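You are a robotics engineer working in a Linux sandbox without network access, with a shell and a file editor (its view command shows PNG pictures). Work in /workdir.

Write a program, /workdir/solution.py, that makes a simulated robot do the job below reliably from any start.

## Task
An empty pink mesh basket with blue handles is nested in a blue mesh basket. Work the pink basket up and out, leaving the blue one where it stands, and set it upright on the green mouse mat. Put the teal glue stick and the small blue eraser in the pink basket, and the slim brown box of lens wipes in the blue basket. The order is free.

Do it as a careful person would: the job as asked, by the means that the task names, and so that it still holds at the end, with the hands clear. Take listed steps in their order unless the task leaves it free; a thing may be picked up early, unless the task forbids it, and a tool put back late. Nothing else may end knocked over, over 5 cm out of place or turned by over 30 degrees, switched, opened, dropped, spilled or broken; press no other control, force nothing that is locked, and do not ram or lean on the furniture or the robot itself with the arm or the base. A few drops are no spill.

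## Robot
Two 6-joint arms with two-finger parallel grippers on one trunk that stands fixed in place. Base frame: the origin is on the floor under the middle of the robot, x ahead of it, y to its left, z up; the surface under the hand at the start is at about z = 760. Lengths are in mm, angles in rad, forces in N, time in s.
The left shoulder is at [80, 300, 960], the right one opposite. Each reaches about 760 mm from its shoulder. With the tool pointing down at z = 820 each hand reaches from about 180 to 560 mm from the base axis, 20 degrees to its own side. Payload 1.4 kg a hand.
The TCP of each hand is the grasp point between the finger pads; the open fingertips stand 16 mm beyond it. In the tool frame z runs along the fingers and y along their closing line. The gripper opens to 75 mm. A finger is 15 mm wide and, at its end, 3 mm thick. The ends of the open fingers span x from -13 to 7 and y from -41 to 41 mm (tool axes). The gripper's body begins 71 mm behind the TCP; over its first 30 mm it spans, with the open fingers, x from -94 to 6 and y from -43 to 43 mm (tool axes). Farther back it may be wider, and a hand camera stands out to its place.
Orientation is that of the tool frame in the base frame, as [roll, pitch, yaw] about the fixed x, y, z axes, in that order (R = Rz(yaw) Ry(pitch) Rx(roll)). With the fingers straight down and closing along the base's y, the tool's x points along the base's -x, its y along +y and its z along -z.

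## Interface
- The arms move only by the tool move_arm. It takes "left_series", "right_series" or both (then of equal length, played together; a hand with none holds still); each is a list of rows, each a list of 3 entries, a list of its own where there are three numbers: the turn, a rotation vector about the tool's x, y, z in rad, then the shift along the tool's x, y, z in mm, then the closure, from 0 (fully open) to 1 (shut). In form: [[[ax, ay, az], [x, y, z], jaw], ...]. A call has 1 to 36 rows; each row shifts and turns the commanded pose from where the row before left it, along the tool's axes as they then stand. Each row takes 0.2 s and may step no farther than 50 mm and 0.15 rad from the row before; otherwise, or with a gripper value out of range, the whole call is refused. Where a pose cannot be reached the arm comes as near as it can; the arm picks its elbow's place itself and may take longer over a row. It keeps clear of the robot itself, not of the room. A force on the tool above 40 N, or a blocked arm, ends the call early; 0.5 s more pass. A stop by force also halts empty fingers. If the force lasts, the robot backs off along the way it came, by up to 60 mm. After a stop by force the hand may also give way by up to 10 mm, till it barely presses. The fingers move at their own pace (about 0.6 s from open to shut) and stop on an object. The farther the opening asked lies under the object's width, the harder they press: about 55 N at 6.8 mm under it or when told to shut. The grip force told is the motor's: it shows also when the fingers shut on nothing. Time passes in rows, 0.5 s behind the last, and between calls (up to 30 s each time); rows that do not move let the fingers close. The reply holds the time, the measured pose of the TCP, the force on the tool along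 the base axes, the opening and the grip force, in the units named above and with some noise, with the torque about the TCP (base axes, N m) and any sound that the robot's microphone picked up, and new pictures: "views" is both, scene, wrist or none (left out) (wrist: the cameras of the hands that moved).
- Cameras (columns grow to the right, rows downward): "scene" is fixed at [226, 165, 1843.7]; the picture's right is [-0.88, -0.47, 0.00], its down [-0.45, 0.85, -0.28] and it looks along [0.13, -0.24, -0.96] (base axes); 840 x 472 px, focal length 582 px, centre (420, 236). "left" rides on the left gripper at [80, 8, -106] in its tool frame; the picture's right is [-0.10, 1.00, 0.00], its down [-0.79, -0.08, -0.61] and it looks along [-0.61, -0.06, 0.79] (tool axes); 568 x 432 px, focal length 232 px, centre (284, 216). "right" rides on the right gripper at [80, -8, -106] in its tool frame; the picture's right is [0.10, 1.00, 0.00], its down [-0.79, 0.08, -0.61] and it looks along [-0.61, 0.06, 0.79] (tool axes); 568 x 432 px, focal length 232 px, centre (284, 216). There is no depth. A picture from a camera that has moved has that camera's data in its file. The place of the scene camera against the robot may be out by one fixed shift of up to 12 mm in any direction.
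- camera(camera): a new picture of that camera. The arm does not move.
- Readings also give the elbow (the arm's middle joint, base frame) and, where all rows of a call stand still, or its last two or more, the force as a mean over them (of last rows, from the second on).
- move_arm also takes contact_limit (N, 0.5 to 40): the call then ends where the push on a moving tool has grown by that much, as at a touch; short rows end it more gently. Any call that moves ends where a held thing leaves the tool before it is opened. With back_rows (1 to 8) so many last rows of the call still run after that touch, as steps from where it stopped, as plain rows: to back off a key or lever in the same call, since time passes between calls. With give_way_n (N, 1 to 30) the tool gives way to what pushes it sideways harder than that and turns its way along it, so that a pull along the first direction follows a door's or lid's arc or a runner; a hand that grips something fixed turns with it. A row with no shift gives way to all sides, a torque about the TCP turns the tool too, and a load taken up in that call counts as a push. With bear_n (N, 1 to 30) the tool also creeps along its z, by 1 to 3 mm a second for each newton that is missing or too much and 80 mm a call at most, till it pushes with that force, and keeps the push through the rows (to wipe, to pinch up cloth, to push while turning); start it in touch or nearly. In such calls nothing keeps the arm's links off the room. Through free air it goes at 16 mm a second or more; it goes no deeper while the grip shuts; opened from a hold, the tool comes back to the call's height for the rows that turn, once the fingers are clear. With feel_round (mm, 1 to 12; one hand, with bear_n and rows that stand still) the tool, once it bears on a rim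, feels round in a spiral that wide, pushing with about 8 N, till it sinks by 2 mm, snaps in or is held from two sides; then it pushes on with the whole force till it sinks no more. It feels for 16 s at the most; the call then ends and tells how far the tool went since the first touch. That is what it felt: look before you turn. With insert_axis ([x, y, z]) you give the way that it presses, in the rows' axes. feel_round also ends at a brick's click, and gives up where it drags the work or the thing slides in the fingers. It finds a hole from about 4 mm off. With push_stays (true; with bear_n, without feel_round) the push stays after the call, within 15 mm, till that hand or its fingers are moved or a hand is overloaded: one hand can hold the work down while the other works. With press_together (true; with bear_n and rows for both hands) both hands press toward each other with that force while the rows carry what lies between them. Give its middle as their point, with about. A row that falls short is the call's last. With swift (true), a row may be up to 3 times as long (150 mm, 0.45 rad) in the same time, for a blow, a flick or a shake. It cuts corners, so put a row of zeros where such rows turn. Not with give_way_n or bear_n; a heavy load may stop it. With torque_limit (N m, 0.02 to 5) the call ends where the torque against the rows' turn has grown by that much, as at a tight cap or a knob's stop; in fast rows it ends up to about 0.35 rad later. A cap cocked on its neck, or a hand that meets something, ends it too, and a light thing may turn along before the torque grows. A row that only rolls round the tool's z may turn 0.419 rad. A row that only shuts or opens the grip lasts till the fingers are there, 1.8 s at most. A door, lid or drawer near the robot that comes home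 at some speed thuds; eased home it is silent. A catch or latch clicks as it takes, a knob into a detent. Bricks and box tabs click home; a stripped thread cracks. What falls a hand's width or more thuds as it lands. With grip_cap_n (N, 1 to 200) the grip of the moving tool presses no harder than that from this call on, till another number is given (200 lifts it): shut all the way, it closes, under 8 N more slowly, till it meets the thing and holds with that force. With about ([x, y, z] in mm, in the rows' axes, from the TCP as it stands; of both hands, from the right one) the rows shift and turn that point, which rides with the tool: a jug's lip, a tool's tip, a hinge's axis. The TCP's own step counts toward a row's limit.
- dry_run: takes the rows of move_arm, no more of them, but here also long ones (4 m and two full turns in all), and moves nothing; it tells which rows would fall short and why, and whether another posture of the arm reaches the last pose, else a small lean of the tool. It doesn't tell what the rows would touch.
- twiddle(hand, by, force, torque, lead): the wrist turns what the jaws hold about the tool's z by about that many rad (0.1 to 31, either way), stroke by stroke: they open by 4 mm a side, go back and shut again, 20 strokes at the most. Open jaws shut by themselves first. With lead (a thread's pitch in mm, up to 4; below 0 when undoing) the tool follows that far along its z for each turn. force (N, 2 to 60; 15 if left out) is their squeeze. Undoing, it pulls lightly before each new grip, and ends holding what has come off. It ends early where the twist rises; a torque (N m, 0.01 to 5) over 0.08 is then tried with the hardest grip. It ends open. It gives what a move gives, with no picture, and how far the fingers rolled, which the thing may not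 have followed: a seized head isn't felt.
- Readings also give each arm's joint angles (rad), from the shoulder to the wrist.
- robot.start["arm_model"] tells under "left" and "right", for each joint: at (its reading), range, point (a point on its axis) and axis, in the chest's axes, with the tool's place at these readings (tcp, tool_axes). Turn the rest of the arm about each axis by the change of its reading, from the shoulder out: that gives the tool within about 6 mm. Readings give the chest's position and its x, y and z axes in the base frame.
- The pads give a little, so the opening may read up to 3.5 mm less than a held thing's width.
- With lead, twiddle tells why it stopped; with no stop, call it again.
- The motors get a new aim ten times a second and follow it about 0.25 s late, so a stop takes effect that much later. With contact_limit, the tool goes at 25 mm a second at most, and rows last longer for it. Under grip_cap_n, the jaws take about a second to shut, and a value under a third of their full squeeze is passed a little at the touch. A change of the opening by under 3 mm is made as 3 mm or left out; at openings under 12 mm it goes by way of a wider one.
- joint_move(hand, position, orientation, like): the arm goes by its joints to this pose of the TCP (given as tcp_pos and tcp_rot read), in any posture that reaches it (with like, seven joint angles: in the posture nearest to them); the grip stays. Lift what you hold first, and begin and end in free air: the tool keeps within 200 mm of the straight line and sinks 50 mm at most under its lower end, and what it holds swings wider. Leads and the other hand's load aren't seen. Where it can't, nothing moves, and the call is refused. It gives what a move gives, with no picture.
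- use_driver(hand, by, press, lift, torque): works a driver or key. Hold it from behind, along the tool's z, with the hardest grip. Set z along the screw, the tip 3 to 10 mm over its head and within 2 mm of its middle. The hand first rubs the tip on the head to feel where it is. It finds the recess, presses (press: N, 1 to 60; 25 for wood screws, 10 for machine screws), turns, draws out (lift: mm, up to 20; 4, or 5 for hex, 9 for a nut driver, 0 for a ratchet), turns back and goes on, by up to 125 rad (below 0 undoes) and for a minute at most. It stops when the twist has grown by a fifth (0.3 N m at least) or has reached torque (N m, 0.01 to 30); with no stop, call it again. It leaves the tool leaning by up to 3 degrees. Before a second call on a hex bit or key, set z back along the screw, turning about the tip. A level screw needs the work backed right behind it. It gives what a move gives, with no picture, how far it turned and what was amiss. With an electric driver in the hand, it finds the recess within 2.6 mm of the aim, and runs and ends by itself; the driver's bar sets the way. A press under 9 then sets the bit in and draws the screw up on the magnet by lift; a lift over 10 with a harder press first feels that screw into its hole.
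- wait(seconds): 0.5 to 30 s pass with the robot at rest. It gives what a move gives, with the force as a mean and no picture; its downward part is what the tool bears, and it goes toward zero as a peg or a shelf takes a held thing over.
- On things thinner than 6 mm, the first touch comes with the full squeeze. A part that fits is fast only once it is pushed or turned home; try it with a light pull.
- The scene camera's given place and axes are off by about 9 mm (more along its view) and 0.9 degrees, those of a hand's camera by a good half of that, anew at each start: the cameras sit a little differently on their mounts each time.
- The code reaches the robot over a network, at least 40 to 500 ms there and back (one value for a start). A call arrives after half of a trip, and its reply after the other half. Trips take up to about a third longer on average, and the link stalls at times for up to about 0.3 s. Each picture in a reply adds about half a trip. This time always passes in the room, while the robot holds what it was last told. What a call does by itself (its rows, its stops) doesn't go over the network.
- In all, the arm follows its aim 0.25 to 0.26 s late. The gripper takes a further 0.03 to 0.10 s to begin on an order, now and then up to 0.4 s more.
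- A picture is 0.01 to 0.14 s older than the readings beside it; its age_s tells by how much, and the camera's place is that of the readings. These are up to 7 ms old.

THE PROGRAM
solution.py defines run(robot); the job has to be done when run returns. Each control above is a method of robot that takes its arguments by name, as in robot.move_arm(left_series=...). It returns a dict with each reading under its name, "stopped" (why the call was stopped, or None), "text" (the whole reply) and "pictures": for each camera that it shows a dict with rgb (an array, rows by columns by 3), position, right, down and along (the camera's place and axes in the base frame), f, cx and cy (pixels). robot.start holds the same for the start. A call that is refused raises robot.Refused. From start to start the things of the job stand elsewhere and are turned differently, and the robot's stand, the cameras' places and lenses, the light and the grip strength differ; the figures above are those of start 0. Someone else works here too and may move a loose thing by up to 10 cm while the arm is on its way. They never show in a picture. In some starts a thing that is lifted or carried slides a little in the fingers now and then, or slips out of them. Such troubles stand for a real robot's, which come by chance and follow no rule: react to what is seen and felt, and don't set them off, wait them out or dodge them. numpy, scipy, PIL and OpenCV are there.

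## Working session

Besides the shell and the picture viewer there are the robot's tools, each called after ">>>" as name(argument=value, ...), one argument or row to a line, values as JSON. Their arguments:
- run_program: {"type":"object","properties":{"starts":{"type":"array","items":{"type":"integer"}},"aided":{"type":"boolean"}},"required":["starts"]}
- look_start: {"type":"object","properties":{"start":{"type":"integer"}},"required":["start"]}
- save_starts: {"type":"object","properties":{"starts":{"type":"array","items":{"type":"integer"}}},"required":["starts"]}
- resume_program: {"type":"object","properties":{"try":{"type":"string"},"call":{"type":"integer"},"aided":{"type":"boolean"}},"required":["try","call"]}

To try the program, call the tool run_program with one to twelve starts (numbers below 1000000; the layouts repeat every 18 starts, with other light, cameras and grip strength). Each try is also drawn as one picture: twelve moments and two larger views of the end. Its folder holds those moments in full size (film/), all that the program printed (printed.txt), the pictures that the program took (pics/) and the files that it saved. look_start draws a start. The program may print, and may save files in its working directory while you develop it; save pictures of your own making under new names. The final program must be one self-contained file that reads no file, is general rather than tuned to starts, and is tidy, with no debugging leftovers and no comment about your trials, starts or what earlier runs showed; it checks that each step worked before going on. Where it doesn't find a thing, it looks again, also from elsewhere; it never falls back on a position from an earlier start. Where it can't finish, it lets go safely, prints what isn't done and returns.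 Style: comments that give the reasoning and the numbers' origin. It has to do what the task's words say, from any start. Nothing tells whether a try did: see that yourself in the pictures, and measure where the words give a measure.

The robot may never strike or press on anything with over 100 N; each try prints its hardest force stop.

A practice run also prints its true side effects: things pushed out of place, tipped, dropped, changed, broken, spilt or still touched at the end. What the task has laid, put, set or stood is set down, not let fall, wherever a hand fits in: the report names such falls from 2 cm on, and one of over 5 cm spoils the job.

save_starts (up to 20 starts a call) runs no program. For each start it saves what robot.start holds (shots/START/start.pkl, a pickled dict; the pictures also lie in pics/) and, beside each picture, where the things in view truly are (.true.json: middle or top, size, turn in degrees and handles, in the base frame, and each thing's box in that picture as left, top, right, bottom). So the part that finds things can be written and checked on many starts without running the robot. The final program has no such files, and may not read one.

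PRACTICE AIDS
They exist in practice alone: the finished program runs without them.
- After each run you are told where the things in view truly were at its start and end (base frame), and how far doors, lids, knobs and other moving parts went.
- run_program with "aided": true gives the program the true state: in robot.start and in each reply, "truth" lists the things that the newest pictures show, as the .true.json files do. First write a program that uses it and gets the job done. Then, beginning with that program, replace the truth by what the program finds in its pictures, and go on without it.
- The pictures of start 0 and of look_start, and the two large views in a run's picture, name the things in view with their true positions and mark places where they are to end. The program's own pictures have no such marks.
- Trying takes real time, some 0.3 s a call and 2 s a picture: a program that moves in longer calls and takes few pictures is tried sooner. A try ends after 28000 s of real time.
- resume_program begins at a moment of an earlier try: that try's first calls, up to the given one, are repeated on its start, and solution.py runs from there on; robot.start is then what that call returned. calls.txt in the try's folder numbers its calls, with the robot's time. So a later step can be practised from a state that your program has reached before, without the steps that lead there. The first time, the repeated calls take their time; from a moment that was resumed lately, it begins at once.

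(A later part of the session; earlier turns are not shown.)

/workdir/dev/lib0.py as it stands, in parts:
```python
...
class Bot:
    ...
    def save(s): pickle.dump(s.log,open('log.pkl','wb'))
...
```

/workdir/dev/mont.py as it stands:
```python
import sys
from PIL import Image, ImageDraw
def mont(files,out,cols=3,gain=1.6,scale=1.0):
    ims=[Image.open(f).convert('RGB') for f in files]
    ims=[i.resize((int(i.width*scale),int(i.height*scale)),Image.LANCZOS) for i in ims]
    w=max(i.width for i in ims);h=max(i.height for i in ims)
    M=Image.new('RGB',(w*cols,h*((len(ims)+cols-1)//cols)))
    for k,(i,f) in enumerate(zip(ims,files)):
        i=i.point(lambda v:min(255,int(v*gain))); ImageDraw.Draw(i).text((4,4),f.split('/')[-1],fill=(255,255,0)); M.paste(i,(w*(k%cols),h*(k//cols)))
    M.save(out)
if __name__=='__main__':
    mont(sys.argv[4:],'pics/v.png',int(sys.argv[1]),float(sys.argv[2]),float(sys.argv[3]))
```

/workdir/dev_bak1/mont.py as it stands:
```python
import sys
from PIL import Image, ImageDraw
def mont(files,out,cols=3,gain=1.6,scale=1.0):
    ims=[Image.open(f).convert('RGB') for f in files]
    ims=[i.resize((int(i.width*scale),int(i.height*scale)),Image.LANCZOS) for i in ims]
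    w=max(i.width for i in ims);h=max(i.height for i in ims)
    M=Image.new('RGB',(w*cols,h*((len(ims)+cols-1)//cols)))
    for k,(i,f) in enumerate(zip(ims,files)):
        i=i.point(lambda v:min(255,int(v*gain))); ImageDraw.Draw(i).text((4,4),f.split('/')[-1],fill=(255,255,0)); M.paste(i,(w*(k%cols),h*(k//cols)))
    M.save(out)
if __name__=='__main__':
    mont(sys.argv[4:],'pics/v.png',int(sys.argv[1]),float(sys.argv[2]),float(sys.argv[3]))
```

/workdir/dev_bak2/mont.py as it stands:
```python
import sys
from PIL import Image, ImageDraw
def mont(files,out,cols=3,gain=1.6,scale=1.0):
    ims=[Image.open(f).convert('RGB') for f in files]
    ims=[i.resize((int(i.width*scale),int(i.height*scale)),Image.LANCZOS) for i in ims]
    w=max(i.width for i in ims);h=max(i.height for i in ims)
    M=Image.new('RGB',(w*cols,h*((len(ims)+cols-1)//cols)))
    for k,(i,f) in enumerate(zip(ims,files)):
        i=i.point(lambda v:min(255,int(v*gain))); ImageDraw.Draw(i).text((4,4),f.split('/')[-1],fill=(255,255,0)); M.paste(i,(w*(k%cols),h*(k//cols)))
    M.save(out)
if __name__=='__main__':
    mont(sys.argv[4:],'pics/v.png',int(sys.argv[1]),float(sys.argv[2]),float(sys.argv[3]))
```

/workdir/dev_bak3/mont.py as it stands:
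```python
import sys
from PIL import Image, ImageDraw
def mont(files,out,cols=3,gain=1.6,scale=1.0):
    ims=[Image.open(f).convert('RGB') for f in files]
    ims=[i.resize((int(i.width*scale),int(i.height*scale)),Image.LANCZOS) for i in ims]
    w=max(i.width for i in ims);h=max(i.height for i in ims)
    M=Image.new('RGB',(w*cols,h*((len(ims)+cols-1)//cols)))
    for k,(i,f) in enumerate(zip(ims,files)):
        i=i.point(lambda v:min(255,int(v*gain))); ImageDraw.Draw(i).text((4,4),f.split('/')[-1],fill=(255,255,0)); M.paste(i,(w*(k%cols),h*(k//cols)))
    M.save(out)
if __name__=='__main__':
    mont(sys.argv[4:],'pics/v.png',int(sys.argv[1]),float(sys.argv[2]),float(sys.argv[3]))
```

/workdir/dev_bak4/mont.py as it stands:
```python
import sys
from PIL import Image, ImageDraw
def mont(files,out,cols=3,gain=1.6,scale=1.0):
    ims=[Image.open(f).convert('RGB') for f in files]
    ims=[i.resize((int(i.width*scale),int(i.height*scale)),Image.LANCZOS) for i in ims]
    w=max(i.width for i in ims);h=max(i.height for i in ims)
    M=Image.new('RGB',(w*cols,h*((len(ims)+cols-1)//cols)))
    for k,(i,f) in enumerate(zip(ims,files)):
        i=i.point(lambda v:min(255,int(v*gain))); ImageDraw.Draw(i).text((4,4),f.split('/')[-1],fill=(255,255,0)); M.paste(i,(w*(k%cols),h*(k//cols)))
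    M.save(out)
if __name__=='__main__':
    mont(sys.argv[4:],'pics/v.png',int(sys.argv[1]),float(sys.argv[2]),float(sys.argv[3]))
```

```bash
cd /workdir && sed -n 1020,1374p solution.py
```

```text
            other.holds(pose([x, y, DESK])) for other in self.world.known(Mat, Basket))]

    def transfer(self, thing, target, ignored=()):
        """(arm, tool pose) of the best grip with which the thing can also be set down, or None."""
        top, T, options, placeless = thing.inner or thing, thing.top_pose(), [], Counter()
        for merit, arm, tool in self.grips(thing, ignored):
            # Three good grips of each arm are compared; ten with no place to go to rule an arm out.
            if sum(arm is option[1] for option in options) == 3 or placeless[arm] == 10:
                continue
            hold = np.linalg.inv(tool) @ T
            if self.reaches(arm, tool, np.vstack([hand_points(FULL_OPENING), apply(hold, top.body)])):
                place = self.place(arm, top, top.rest_at(T), hold, target, ignored)
                if place:
                    options.append((merit + place[0], arm, tool))
                else:
                    placeless[arm] += 1
        return max(options, key=lambda option: option[0])[1:] if options else None

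    def shifts(self, thing, ignored):
        """The shifts by which a lying thing can be slid, those into the open and toward an arm first.
        They run nearly square to one of its sides, or the fingers would glance off."""
        T, body, options = thing.pose, apply(thing.pose, thing.body), []
        mats = [mat for mat in self.world.known(Mat) if not mat.holds(T)]   # it would shove a mat by the edge
        for side, slant, length in product(range(0, 360, 90), (0, -20, 20), (25, 50, 75, 100)):
            shift = turn(Z * (heading_of(T[:3, 0]) + (side + slant) * DEG)) @ X * length
            path = body + np.linspace(0, shift, 6)[:, None]
            rooms, end = self.world.room(path, ignored), T[:3, 3] + shift
            keeps_clear = all(gaps.min() > min(gaps[0] - 1, ENOUGH)
                              for gaps in [rooms] + [mat.room(path).min(axis=1) for mat in mats])
            # Never toward the desk's edge beyond where things are known to stand.
            if keeps_clear and end[0] > min(T[0, 3] - 1, self.world.strip()[0]):
                reach = min(np.linalg.norm((end - arm.pivots[0])[:2]) for arm in self.world.arms)
                options.append((min(rooms[-1], 60) - length / 8 - abs(slant) / 4 - reach / 5, shift))
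        return [shift for _, shift in sorted(options, key=lambda option: -option[0])]

    def push(self, thing, target, ignored=()):
        """(arm, tool pose, stroke) that pushes a lying thing to where it can be gripped, or None.
        From that pose the shut fingers first DIP behind the thing, which gets them under a rim, too."""
        if isinstance(thing, Basket) or thing.stands(thing.pose):
            return None
        T, ignored, hand = thing.pose, [thing, *ignored], hand_points(0)
        ends = np.vstack([hand[hand[:, 2] > -10] - Z * back for back in (0, 4, 8)])   # closely spaced
        leans = np.array(list(product(range(0, 360, 30), (20, 35), (0, -20, 20, -40, 40))))
        tools = [hand_at(np.zeros(3), *lean * DEG) for lean in leans]
        tools = [shifted(tool, -min(apply(tool, hand), key=lambda point: point[2])) for tool in tools]
        for shift in self.shifts(thing, ignored)[:16]:
            # The fingers' lowest corner goes along the line through the thing's middle.
            way = shift / np.linalg.norm(shift)
            line, stroke = T[:3, 3] - np.outer(np.arange(0, 100, 2), way), shift + way * RUN_UP
            free = thing.room(clouds(tools, ends)[:, None] + line[:, None]).min(axis=2) > RUN_UP
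            behind = np.array([shifted(tool, spot) for tool, spot in zip(tools, line[free.argmax(axis=1)])])
            starts = behind @ np.linalg.inv(DIP)
            rooms = np.min([self.room(starts, hand, ignored),
                            self.room([shifted(tool, stroke) for tool in behind], hand, ignored)]
                           + [self.world.room(clouds(behind, hand) + stroke * share, ignored)
                              for share in (0, 1 / 3, 2 / 3)], axis=0)
            options = [(min(room, ENOUGH) - abs(lean[2]) / 5 - self.cost(arm, start), arm, start)
                       for room, lean, start in zip(rooms, leans, starts) for arm in self.world.arms if room > TIGHT]
            if options and self.can_take_at(shifted(T, shift), thing, target, ignored):
                for _, arm, start in sorted(options, key=lambda option: -option[0]):
                    if self.reaches(arm, start, hand) and self.reaches(arm, shifted(start @ DIP, stroke), hand):
                        return arm, start, stroke
        return None

    def can_take_at(self, T, thing, target, ignored):
        """Could the thing be brought to the target if it lay at T?"""
        actual, thing.pose = thing.pose, T
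        plan = self.transfer(thing, target, ignored)
        thing.pose = actual
        return plan is not None


# ---------------------------------------------------------------- the job

class Job:
    """The steps of the job, each with its check. A step that fails raises a Setback."""

    def __init__(self, robot):
        self.arms = [Arm(robot, side) for side in ("right", "left")]
        # Sizes are measured on the things. The carton gets the lightest grip.
        self.mat = Mat()
        self.blue = Basket("blue basket", "slate", foot=(128., 89.))
        self.pink = Basket("pink basket", "pink", foot=(123., 78.5))
        self.blue.nest(self.pink)
        box = Item("box of lens wipes", (112., 36., 17.), "brown", squeeze=10)
        eraser = Item("eraser", (56., 27., 16.), "blue", squeeze=15, shares=True)
        stick = Stick()
        # In this order: the eraser needs the hand deep in the basket, where the stick would be in its way.
        self.goals = {self.pink: self.mat, eraser: self.pink, stick: self.pink, box: self.blue}
        self.world = World(robot, self.arms, [self.mat, self.blue, self.pink, box, eraser, stick])
        self.planner = Planner(self.world)

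    # ---- getting about

    def clear(self, arm, T):
        return self.planner.clear(T, arm.points())

    def rise(self, arm, pace=10):
        if distance(self.clear(arm, arm.tool), arm.tool) > 8:
            arm.go(self.clear(arm, arm.tool), pace)

    def swing(self, arm, T):
        """Go up and across to the clear height over T. Turning the joints evenly keeps the wrist
        within its range and the hand off the robot."""
        self.rise(arm)
        path = np.linspace(arm.posture, arm.posture_for(self.clear(arm, T)), 6)[1:]
        if arm.play([arm.posture_for(self.clear(arm, arm.chain(q)[0])) for q in path], 25):
            raise Setback(f"the {arm.side} hand ran into something")

    def park(self, *arms):
        """Swing arms outward, out of the other one's way and out of the scene camera's view."""
        for arm in arms:
            outward = np.sign(arm.pivots[0, 1])
            # About 320 mm from the shoulder the arm still holds the fingers down at this height.
            T = hand_at(np.array([200, 600 * outward, DESK + 160]), 65 * DEG * outward, 10 * DEG)
            if distance(arm.tool, self.clear(arm, T)) > 60:
                self.swing(arm, T)

    def travel(self, arm, T):
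        self.park(*(other for other in self.arms if other is not arm))
        self.swing(arm, T)

    # ---- looking

    def look(self, arm):
        return self.world.observe(self.world.view(arm))

    def survey(self):
        """Map everything anew with the scene camera."""
        self.park(*self.arms)
        world = self.world
        view = world.view()
        if self.pink.pose is None and self.blue.pose is not None and not self.blue.inner \
                and world.colour_inside(view, self.blue, self.pink) > world.colour_inside(view, self.blue, self.blue):
            self.blue.nest(self.pink)   # it has slipped back
        world.observe(view)

    def source(self, thing):
        """What stands for a thing on the map: the nested baskets are seen as one."""
        return self.blue if thing is self.blue.inner else thing

    def find(self, thing):
        """Seek a thing with the scene camera, then with the hands: in the baskets and over the desk."""
        if self.source(thing).pose is None:
            self.survey()
        spots = [basket.pose[:2, 3] + X[:2] * 20 for basket in self.world.known(Basket) if isinstance(thing, Item)]
        # A hand's picture covers about 230 by 500 mm of the desk from this height.
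        for x, y in spots + [(330, 400), (470, 400), (470, 130), (330, 130),
                             (330, -130), (470, -130), (470, -400), (330, -400)]:
            if self.source(thing).pose is not None:
                return
            arm = min(self.arms, key=lambda arm: abs(arm.pivots[0, 1] - y))
            tip = np.array([x, y, DESK + 160])
            self.travel(arm, hand_at(tip, arm.bearing(tip), 25 * DEG))
            self.look(arm)
        if self.source(thing).pose is None:
            raise Setback(f"the {thing.name} was not found")

    # ---- handling

    def approach(self, arm, thing, tool, opening):
        """Bring the hand to the planned tool pose at a thing, following what the pictures show."""
        relative = np.linalg.inv(thing.pose) @ tool
        self.planner.tried.append((arm, tool))
        self.travel(arm, shifted(tool, Z * ABOVE) @ VANTAGE)
        arm.set_jaw(opening)
        # Look, move over the thing and look again, till hand and thing are in line.
        for _ in range(4):
            if thing not in self.look(arm):
                thing.pose = None
                raise Setback(f"the {thing.name} is not where it was")
            planned, tool = tool, thing.pose @ relative
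            # The scene camera errs by up to about 30 mm; twice that means that the thing was moved.
            if distance(tool, planned) > 60 or angle(tool, planned) > 15 * DEG \
                    or self.planner.room([tool], hand_points(opening), [thing])[0] < TIGHT - 2:
                raise Setback(f"things lie otherwise than planned round the {thing.name}")
            if distance(arm.tool, shifted(tool, Z * ABOVE)) < 13:   # the way down takes up so much
                break
            arm.go(shifted(tool, Z * ABOVE))
        arm.lower(tool)
        if distance(arm.tool, tool) > 9:   # twice what friction leaves, half a flat thing's height
            raise Setback(f"the fingers were stopped on their way to the {thing.name}")
        return tool

    def push(self, thing, arm, tool, stroke):
        """Slide a thing with the shut fingers. Unlike Arm.go, single moves don't press on and on
        against whatever may stop them."""
        behind = self.approach(arm, thing, tool, 0) @ DIP
        arm.line(behind, pace=4)
        arm.line(shifted(behind, stroke), pace=5)
        self.world.put(thing, shifted(thing.pose, stroke))
        self.rise(arm)
        if thing not in self.look(arm):
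            thing.pose = None

    def pick(self, arm, thing, tool):
        """Take a thing (of nested baskets, the inner one) at the planned tool pose and lift it."""
        hold = np.linalg.inv(tool) @ thing.top_pose()
        opening = thing.openings(hold)[0]
        self.approach(arm, thing, tool, opening)
        top = thing.inner or thing
        arm.set_jaw(0, grip_cap_n=top.squeeze)
        if not arm.grips(top, hold):
            arm.set_jaw(opening)
            raise Setback(f"the fingers did not close on the {top.name}")
        # Closing centres the thing between the fingers; along them it stays where it was.
        hold[[0, 2], 3] = (np.linalg.inv(arm.tool) @ thing.top_pose())[[0, 2], 3]
        arm.load, arm.hold, top.pose = top, hold, None
        if thing.inner:
            self.unnest(arm, thing)
        else:
            self.rise(arm, pace=6)

    def unnest(self, arm, outer):
        """Draw the held basket straight out. If the outer one isn't seen to stay, put it back in."""
        inner, seat = arm.load, arm.tool
        outer.nest(None)
        self.rise(arm, pace=4)
        top = arm.tool
        for back in (0, 30):   # a second look from farther back, where the load hides less
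            arm.go(shifted(top, turn(Z * heading_of(top[:3, 0])) @ X * back))
            if outer in self.look(arm):
                return
        arm.go(top, within=4)
        arm.lower(shifted(seat, Z * -3), tries=1)
        outer.nest(inner)
        arm.load = None
        arm.set_jaw(inner.openings(arm.hold)[1])
        raise Setback(f"the {outer.name} was not seen to stay behind")

    def put(self, arm, rest, target, ignored=()):
        """Set the held thing down on the target (None: on the bare desk) and check that it is there."""
        thing, tool, looked_from, sought = arm.load, arm.tool, None, target is None
        for _ in range(7):
            plan = self.planner.place(arm, thing, rest, arm.hold, target, ignored, like=tool)
            if plan is None:
                raise Setback(f"there is no room to set the {thing.name} down")
            tool = plan[1]
            # The map is only as good as 3 mm near the posture from which it was last corrected.
            if looked_from is None or distance(tool, looked_from) > 35 or angle(tool, looked_from) > 35 * DEG:
                self.travel(arm, tool)
                arm.go(self.clear(arm, tool))
                looked_from = tool
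                if target not in self.look(arm) and not sought:   # someone may have moved it
                    looked_from, sought, target.pose = None, True, None
                    self.find(target)
                continue
            arm.go(self.clear(arm, tool), within=5)
            arm.lower(shifted(tool, Z * -5), tries=1)   # by as much as the floor's height may be off
            # The thing may have slid 15 mm down in the fingers, or may rest on an ignored one.
            if arm.tool[2, 3] < tool[2, 3] + 15 + sum(other.size[2] for other in ignored):
                self.release(arm, rest)
                # On top of another thing its outline won't fit, but its colour shows: the cap, which is
                # the smallest patch, fills about 2 % of the basket's mouth.
                view = self.world.view(arm)
                if thing not in self.world.observe(view) and not (
                        isinstance(target, Basket) and self.world.colour_inside(view, target, thing) > 0.005):
                    thing.pose = None
                return
            looked_from = None   # it met something above the floor: go up and look again
        raise Setback(f"the {thing.name} did not get down to its place")

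    def release(self, arm, rest):
        """Open the fingers, note where the load now lies, and rise clear of it."""
        thing, T = arm.load, arm.tool @ arm.hold
        arm.load = None
        yaw = heading_of((T @ np.linalg.inv(rest))[:3, 0])
        self.world.put(thing, pose(self.world.ground(T[:3, 3], thing), turn(Z * yaw)) @ rest)
        arm.set_jaw(thing.openings(arm.hold)[1])
        self.rise(arm, pace=8)

    def carry(self, thing, target, arm, tool, ignored=()):
        """Pick a thing up and put it on the target; whatever happens, end with an empty hand."""
        rest = thing.rest_at(thing.pose)
        try:
            self.pick(arm, thing, tool)
            self.put(arm, rest, target, ignored)
        finally:
            if arm.load:
                self.let_go(arm, rest)

    def let_go(self, arm, rest):
        """Get rid of a load without dropping it: on a free spot, or else straight down."""
        try:
            self.put(arm, rest, None)
        except Setback:
            if arm.load:
                arm.lower(shifted(arm.tool, Z * (DESK - 5 - arm.load.lowest(arm.tool @ arm.hold))))
                self.release(arm, rest)

    # ---- the whole

    def move(self, thing, target):
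        """Bring a thing to its target. If the hand has no room for that, make room: push the thing
        into the open, or put another one aside."""
        self.find(thing)
        self.find(target)
        if self.is_done(thing):
            return
        source, planner = self.source(thing), self.planner
        others = [other for other in self.world.known(Item) if other is not thing]
        # Where a basket's floor has no room left, the thing may rest on what lies there.
        beneath = [other for other in others
                   if target is not self.mat and target.holds(other.pose) and not other.stands(other.pose)]
        for ignored in [[]] + [[other] for other in beneath]:
            if plan := planner.transfer(source, target, ignored):
                return self.carry(source, target, *plan, ignored)
        if plan := planner.push(source, target, beneath):
            self.push(thing, *plan)
            raise Setback(f"the {thing.name} had to be pushed into the open")
        for other in others:
            if any(way(source, target, [other, *beneath]) for way in (planner.transfer, planner.push)) \
                    and (plan := planner.transfer(other, None)):
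                return self.carry(other, None, *plan)
        self.survey()   # the map may be out of date
        raise Setback(f"no grip was found for the {thing.name}")

    def is_done(self, thing):
        """Is a thing in its basket, or the basket with its foot on the mat?"""
        target = self.goals[thing]
        if thing.pose is None or target.pose is None:
            return False
        return target.holds(thing.pose, thing.foot[1] / 2 if target is self.mat else 0)

    def work(self):
        """Work on the first open goal till a fresh survey shows none; eight setbacks end a goal."""
        setbacks, surveyed = Counter(), False
        self.survey()
        for _ in range(50):
            # Nothing can be sorted while the baskets are nested.
            open_goals = [thing for thing in self.goals if not self.is_done(thing) and setbacks[thing] < 8
                          and (thing is self.pink or not self.blue.inner)]
            if not open_goals and surveyed:
                return
            surveyed = False
            try:
                if open_goals:
                    self.move(open_goals[0], self.goals[open_goals[0]])
                else:
                    self.survey()
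                    surveyed = True
            except Setback as setback:
                print(f"Setback: {setback}.")
                setbacks.update(open_goals[:1])


def run(robot):
    job = Job(robot)
    try:
        job.work()
    except (Setback, robot.Refused) as trouble:
        print(f"Gave up: {trouble}")
    for thing, target in job.goals.items():
        if not job.is_done(thing):
            print(f"Not done: the {thing.name} is not known to be on or in the {target.name}.")
```

```bash
cd /workdir && sed -n 385,470p solution.py && python3 dev/mont.py 2 1.8 0.9 runs/023_start1017/pics/105_left.png runs/023_start1017/film/10_209s.png runs/023_start1017/pics/115_scene.png runs/023_start1017/pics/116_scene.png && cp pics/v.png pics/slip1017.png && python3 - <<'E'
import glob
from PIL import Image, ImageDraw
ds=sorted(glob.glob('runs/022_*')+glob.glob('runs/023_*'))
ims=[]
for d in ds:
    f=sorted(glob.glob(d+'/pics/*_scene.png'))[-1]
    i=Image.open(f).convert('RGB')
    import numpy as np
    a=np.asarray(i).astype(float); a=np.clip(a*150/np.median(a),0,255).astype('uint8')
    i=Image.fromarray(a).crop((150,40,720,400))
    ImageDraw.Draw(i).text((4,4),d.split('/')[-1],fill=(255,0,0))
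    ims.append(i)
for k in range(2):
    M=Image.new('RGB',(570*3,360*3))
    for j,i in enumerate(ims[9*k:9*k+9]): M.paste(i,(570*(j%3),360*(j//3)))
    M.save(f'pics/ends{k}.png')
E
```

```text
    def play(self, postures, pace):
        """Run through postures at pace mm a row; tell whether the robot stopped early.

        The rows begin where the tool is, not where it was told to be, so a move also takes back what
        the soft joints have left over from the last one. Where a joint turns round, its aim first
        crosses the band in which friction holds it; else the tool would swerve by some 5 mm."""
        aims, last = [self.q + self.lead], self.q
        for q in self.readings(np.array(postures)):
            self.lead = np.where(np.abs(q - last) > 0.05 * DEG, FRICTION * np.sign(q - last), self.lead)
            aims += [last + self.lead, q + self.lead]
            last = q
        rows = []
        for a, b in zip(aims, aims[1:]):
            reach = np.linalg.norm(self.chain((a + b) / 2)[1][:3] @ (b - a))
            count = int(np.ceil(max(reach / pace, np.abs(b - a).sum() / 0.14)))   # a row may turn 0.15
            poses = [self.chain(between)[0] for between in np.linspace(a, b, count + 1)]
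            for A, B in zip(poses, poses[1:]):
                step = np.linalg.inv(A) @ B
                rows.append([turn_of(step[:3, :3]).tolist(), step[:3, 3].tolist(), self.jaw])
        stopped = any(self.command(rows[i:i + 36]) for i in range(0, len(rows), 36))
        if self.load and not self.grips(self.load, self.hold):
            lost, self.load = self.load, None
            lost.pose = None
            raise Setback(f"the {lost.name} slipped out of the fingers")
        return stopped

    def line(self, T, pace):
        """Move the tool along a straight line; tell whether the robot stopped early."""
        goal = self.within_reach(T)
        start = self.tool
        step = step_between(start, T if goal is None else goal)
        shares = np.linspace(0, 1, 2 + int(np.linalg.norm(step[:3]) / 25))[1:]
        return self.play([self.posture_for(nudged(start, step * s)) for s in shares], pace)

    def go(self, T, pace=15, within=8):
        """Move straight to T, and correct what friction leaves."""
        for _ in range(3):
            if self.line(T, pace):
                raise Setback(f"the {self.side} hand ran into something")
            if distance(self.tool, T) < within:
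                return

    def lower(self, T, tries=2):
        """Come down slowly to T or to a touch, and end without pressing.

        Friction swings the force readings by up to 20 N, so they don't tell of a light touch. The
        height does: in free air a stage ends within 4 mm of its aim. The arm is soft, about 0.5 N
        a mm, so a stage that meets something presses on it lightly."""
        for height in (90, 55, 22) + (0,) * tries:
            stage = shifted(T, Z * height)
            if height and self.tool[2, 3] < stage[2, 3] + 10:
                continue
            stopped = self.line(stage, 6 if height else 4)
            short = self.tool[2, 3] - stage[2, 3]
            if stopped or short > 10 or distance(self.tool, T) < 3:
                break
        if short > 2 and not stopped:
            self.command([[[0, 0, 0], (self.read[2, :3] * min(short, 45)).tolist(), self.jaw]])

    def set_jaw(self, opening, **options):
        self.jaw = float(np.clip(1 - opening / FULL_OPENING, 0, 1))
        self.command([[[0, 0, 0], [0, 0, 0], self.jaw]] * 3, **options)

    def grips(self, thing, hold):
        """Does the opening fit the thing? It may read 3.5 mm less than what is held; empty, it reads 0."""
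        return max(0.8, thing.width(hold) - 6) < self.opening < thing.width(hold) + 8

    def points(self):
        """Points on the hand and on what it holds, in tool axes."""
        hand = hand_points(self.opening)
        return np.vstack([hand, apply(self.hold, self.load.body)]) if self.load else hand

# ---------------------------------------------------------------- pictures

def camera_pose(picture):
    axes = np.transpose([picture["right"], picture["down"], picture["along"]])
    return pose(picture["position"], turn(turn_of(axes)))


def disc(radius):
    return cv2.getStructuringElement(cv2.MORPH_ELLIPSE, (2 * int(radius) + 1,) * 2)


def steep(rays):
    """Do these lines of sight fall by 27 degrees or more? At flatter ones shapes can't be told apart."""
    return np.all(rays[..., 2] < -0.45 * np.linalg.norm(rays, axis=-1))
```

```bash
cd /workdir && md5sum solution.py final_v1.py && ls -la pics/slip1017.png pics/ends0.png pics/ends1.png
```

```text
43847db163f66297a3941d9f0c2d723a  solution.py
43847db163f66297a3941d9f0c2d723a  final_v1.py
-rw-r--r-- 1 agent agent 2886344 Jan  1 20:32 pics/ends0.png
-rw-r--r-- 1 agent agent 2768448 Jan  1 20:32 pics/ends1.png
-rw-r--r-- 1 agent agent 1494149 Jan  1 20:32 pics/slip1017.png
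```

View /workdir/pics/slip1017.png

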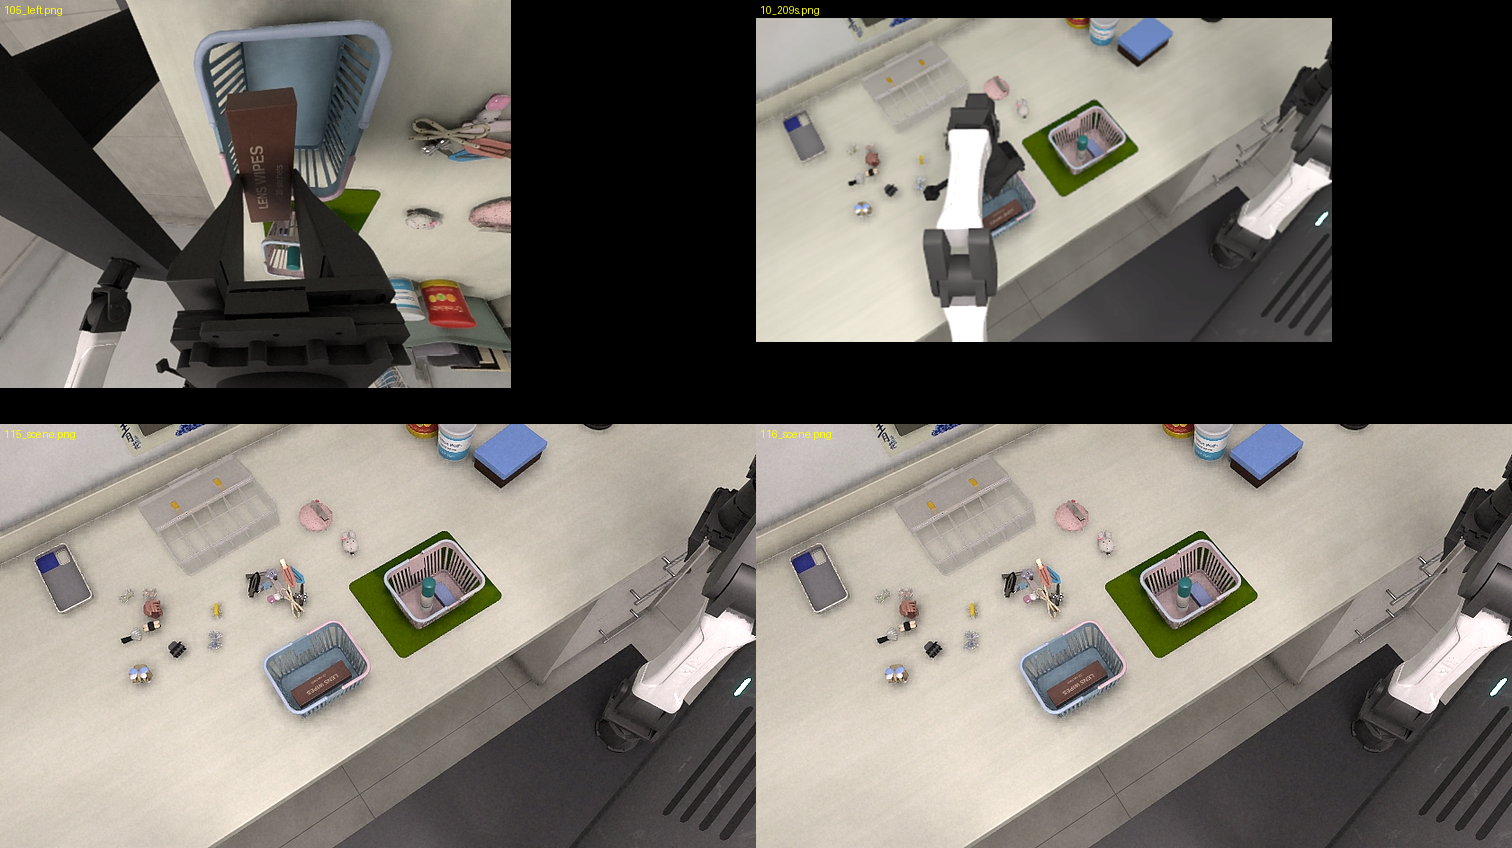

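View /workdir/pics/ends0.png

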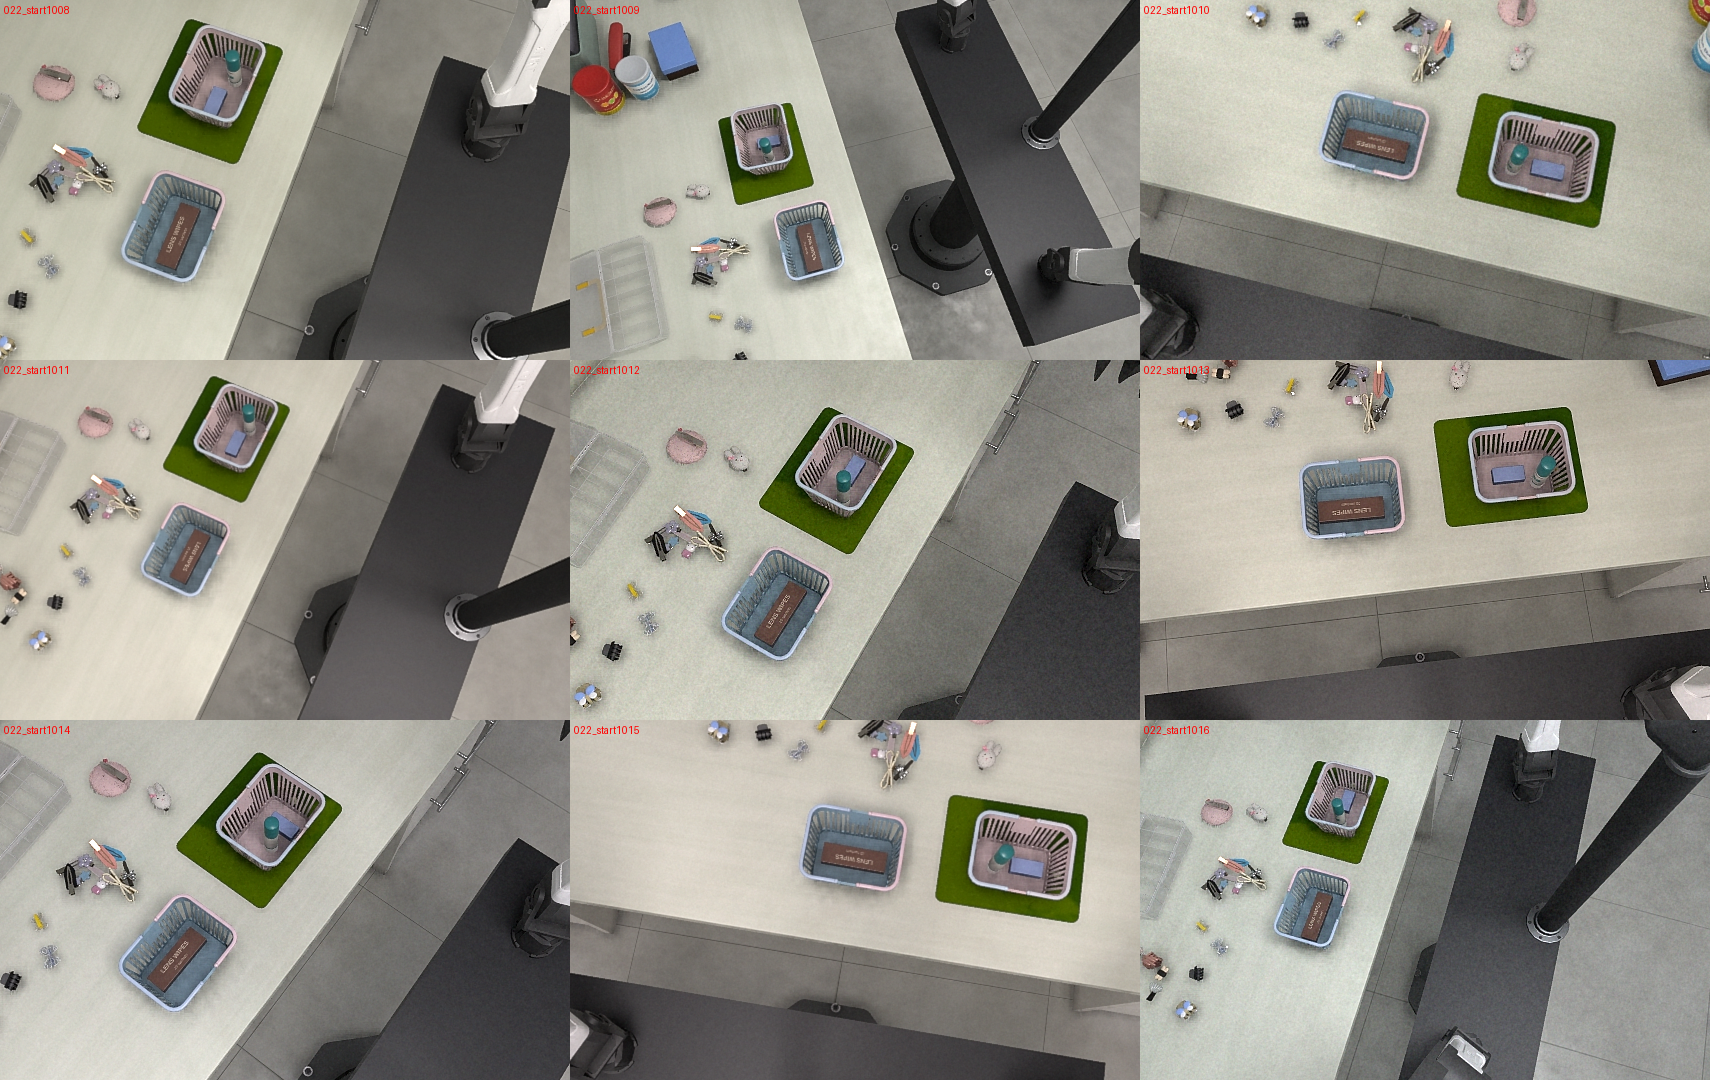

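View /workdir/pics/ends1.png

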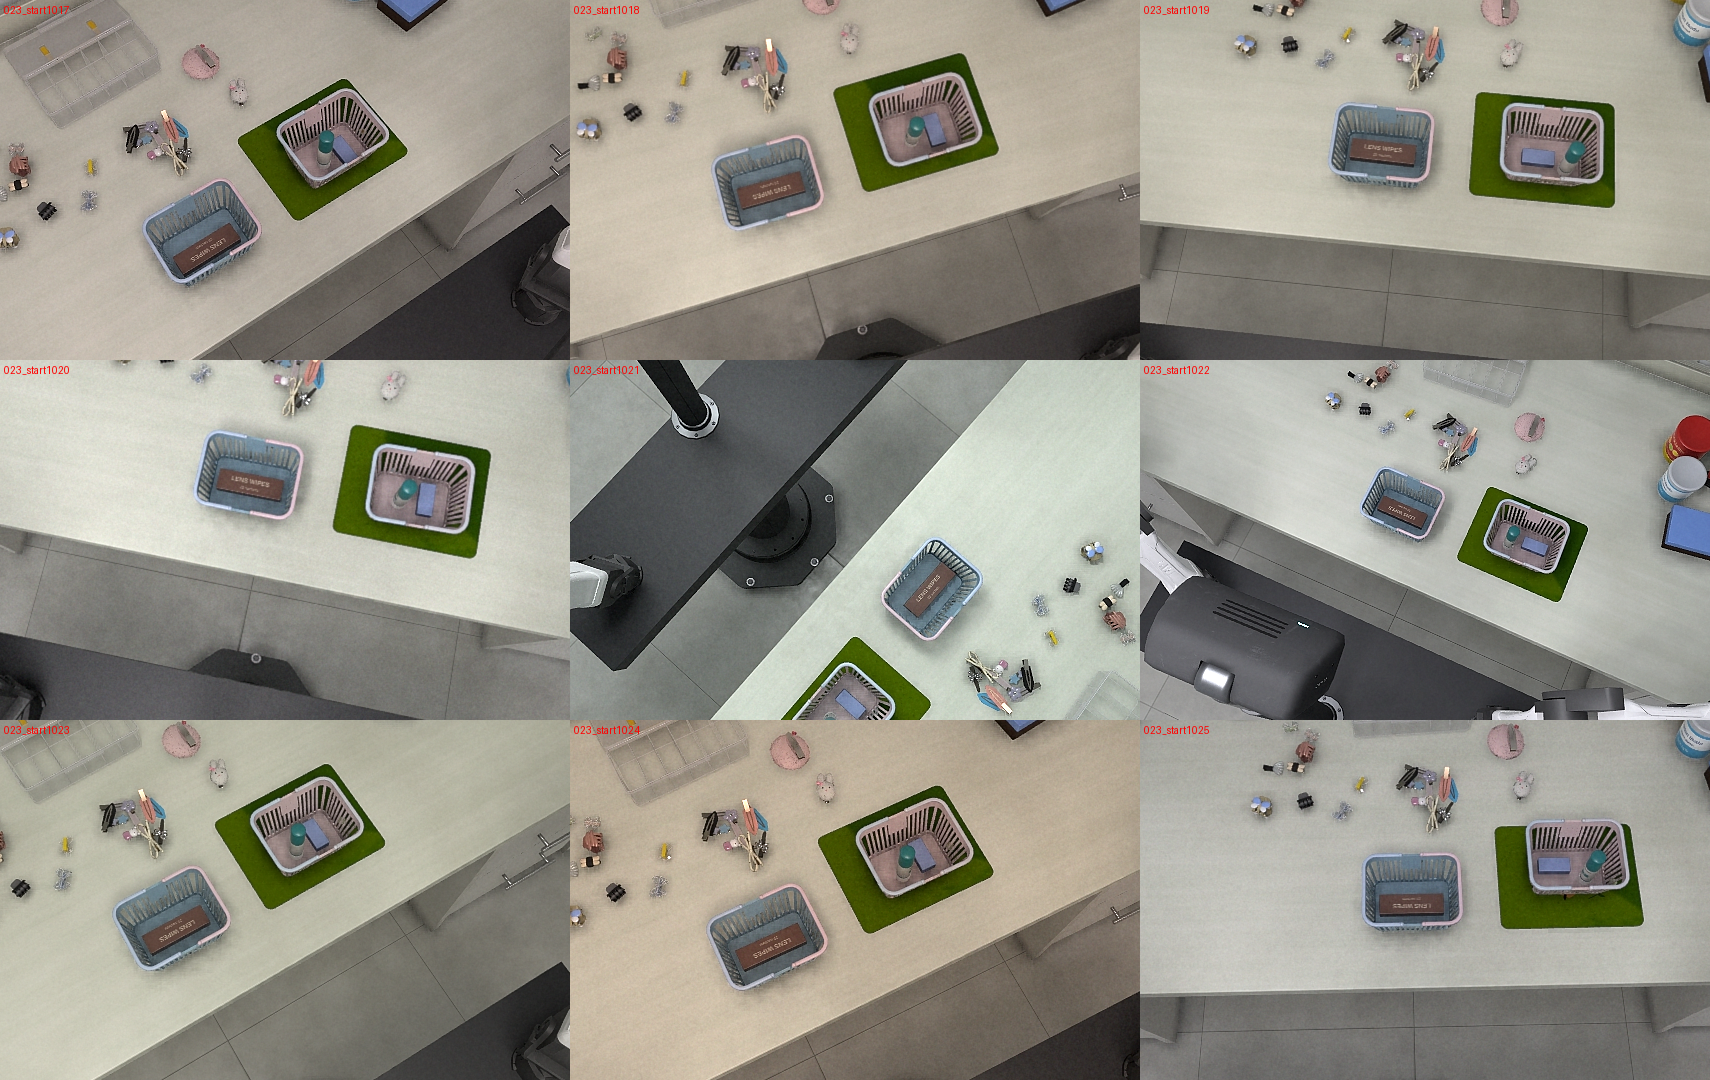

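```bash
cd /workdir && python3 dev/mont.py 1 1.0 1.3 $(ls runs/023_start1021/pics/*_scene.png | tail -1) && cp pics/v.png pics/end1021.png && for d in runs/022_* runs/023_*; do md5sum < $d/solution.py; done | sort | uniq -c
```

```text
     18 43847db163f66297a3941d9f0c2d723a  -
```

View /workdir/pics/end1021.png

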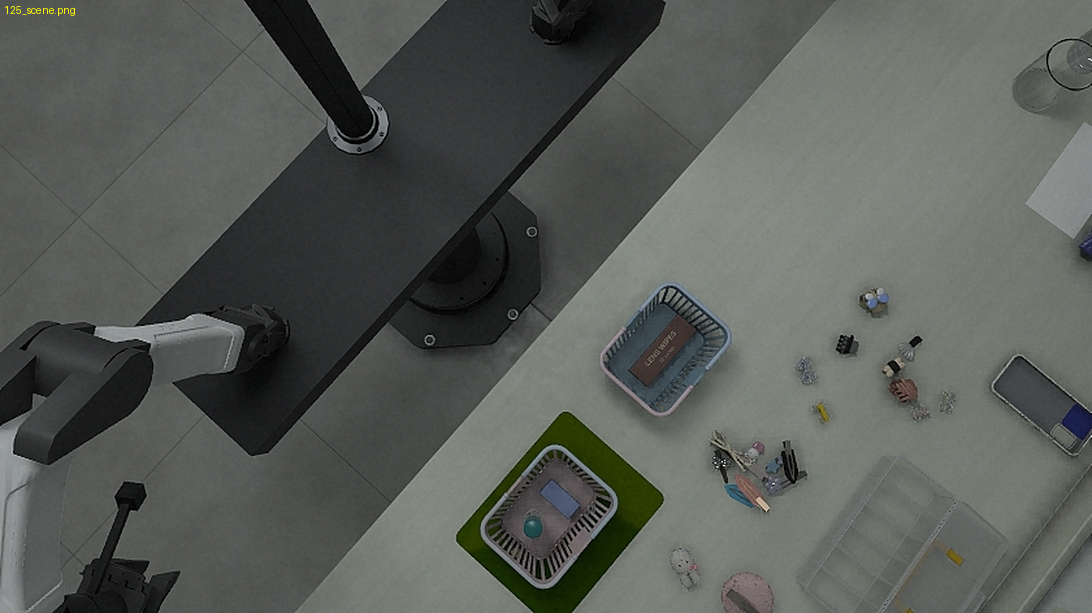

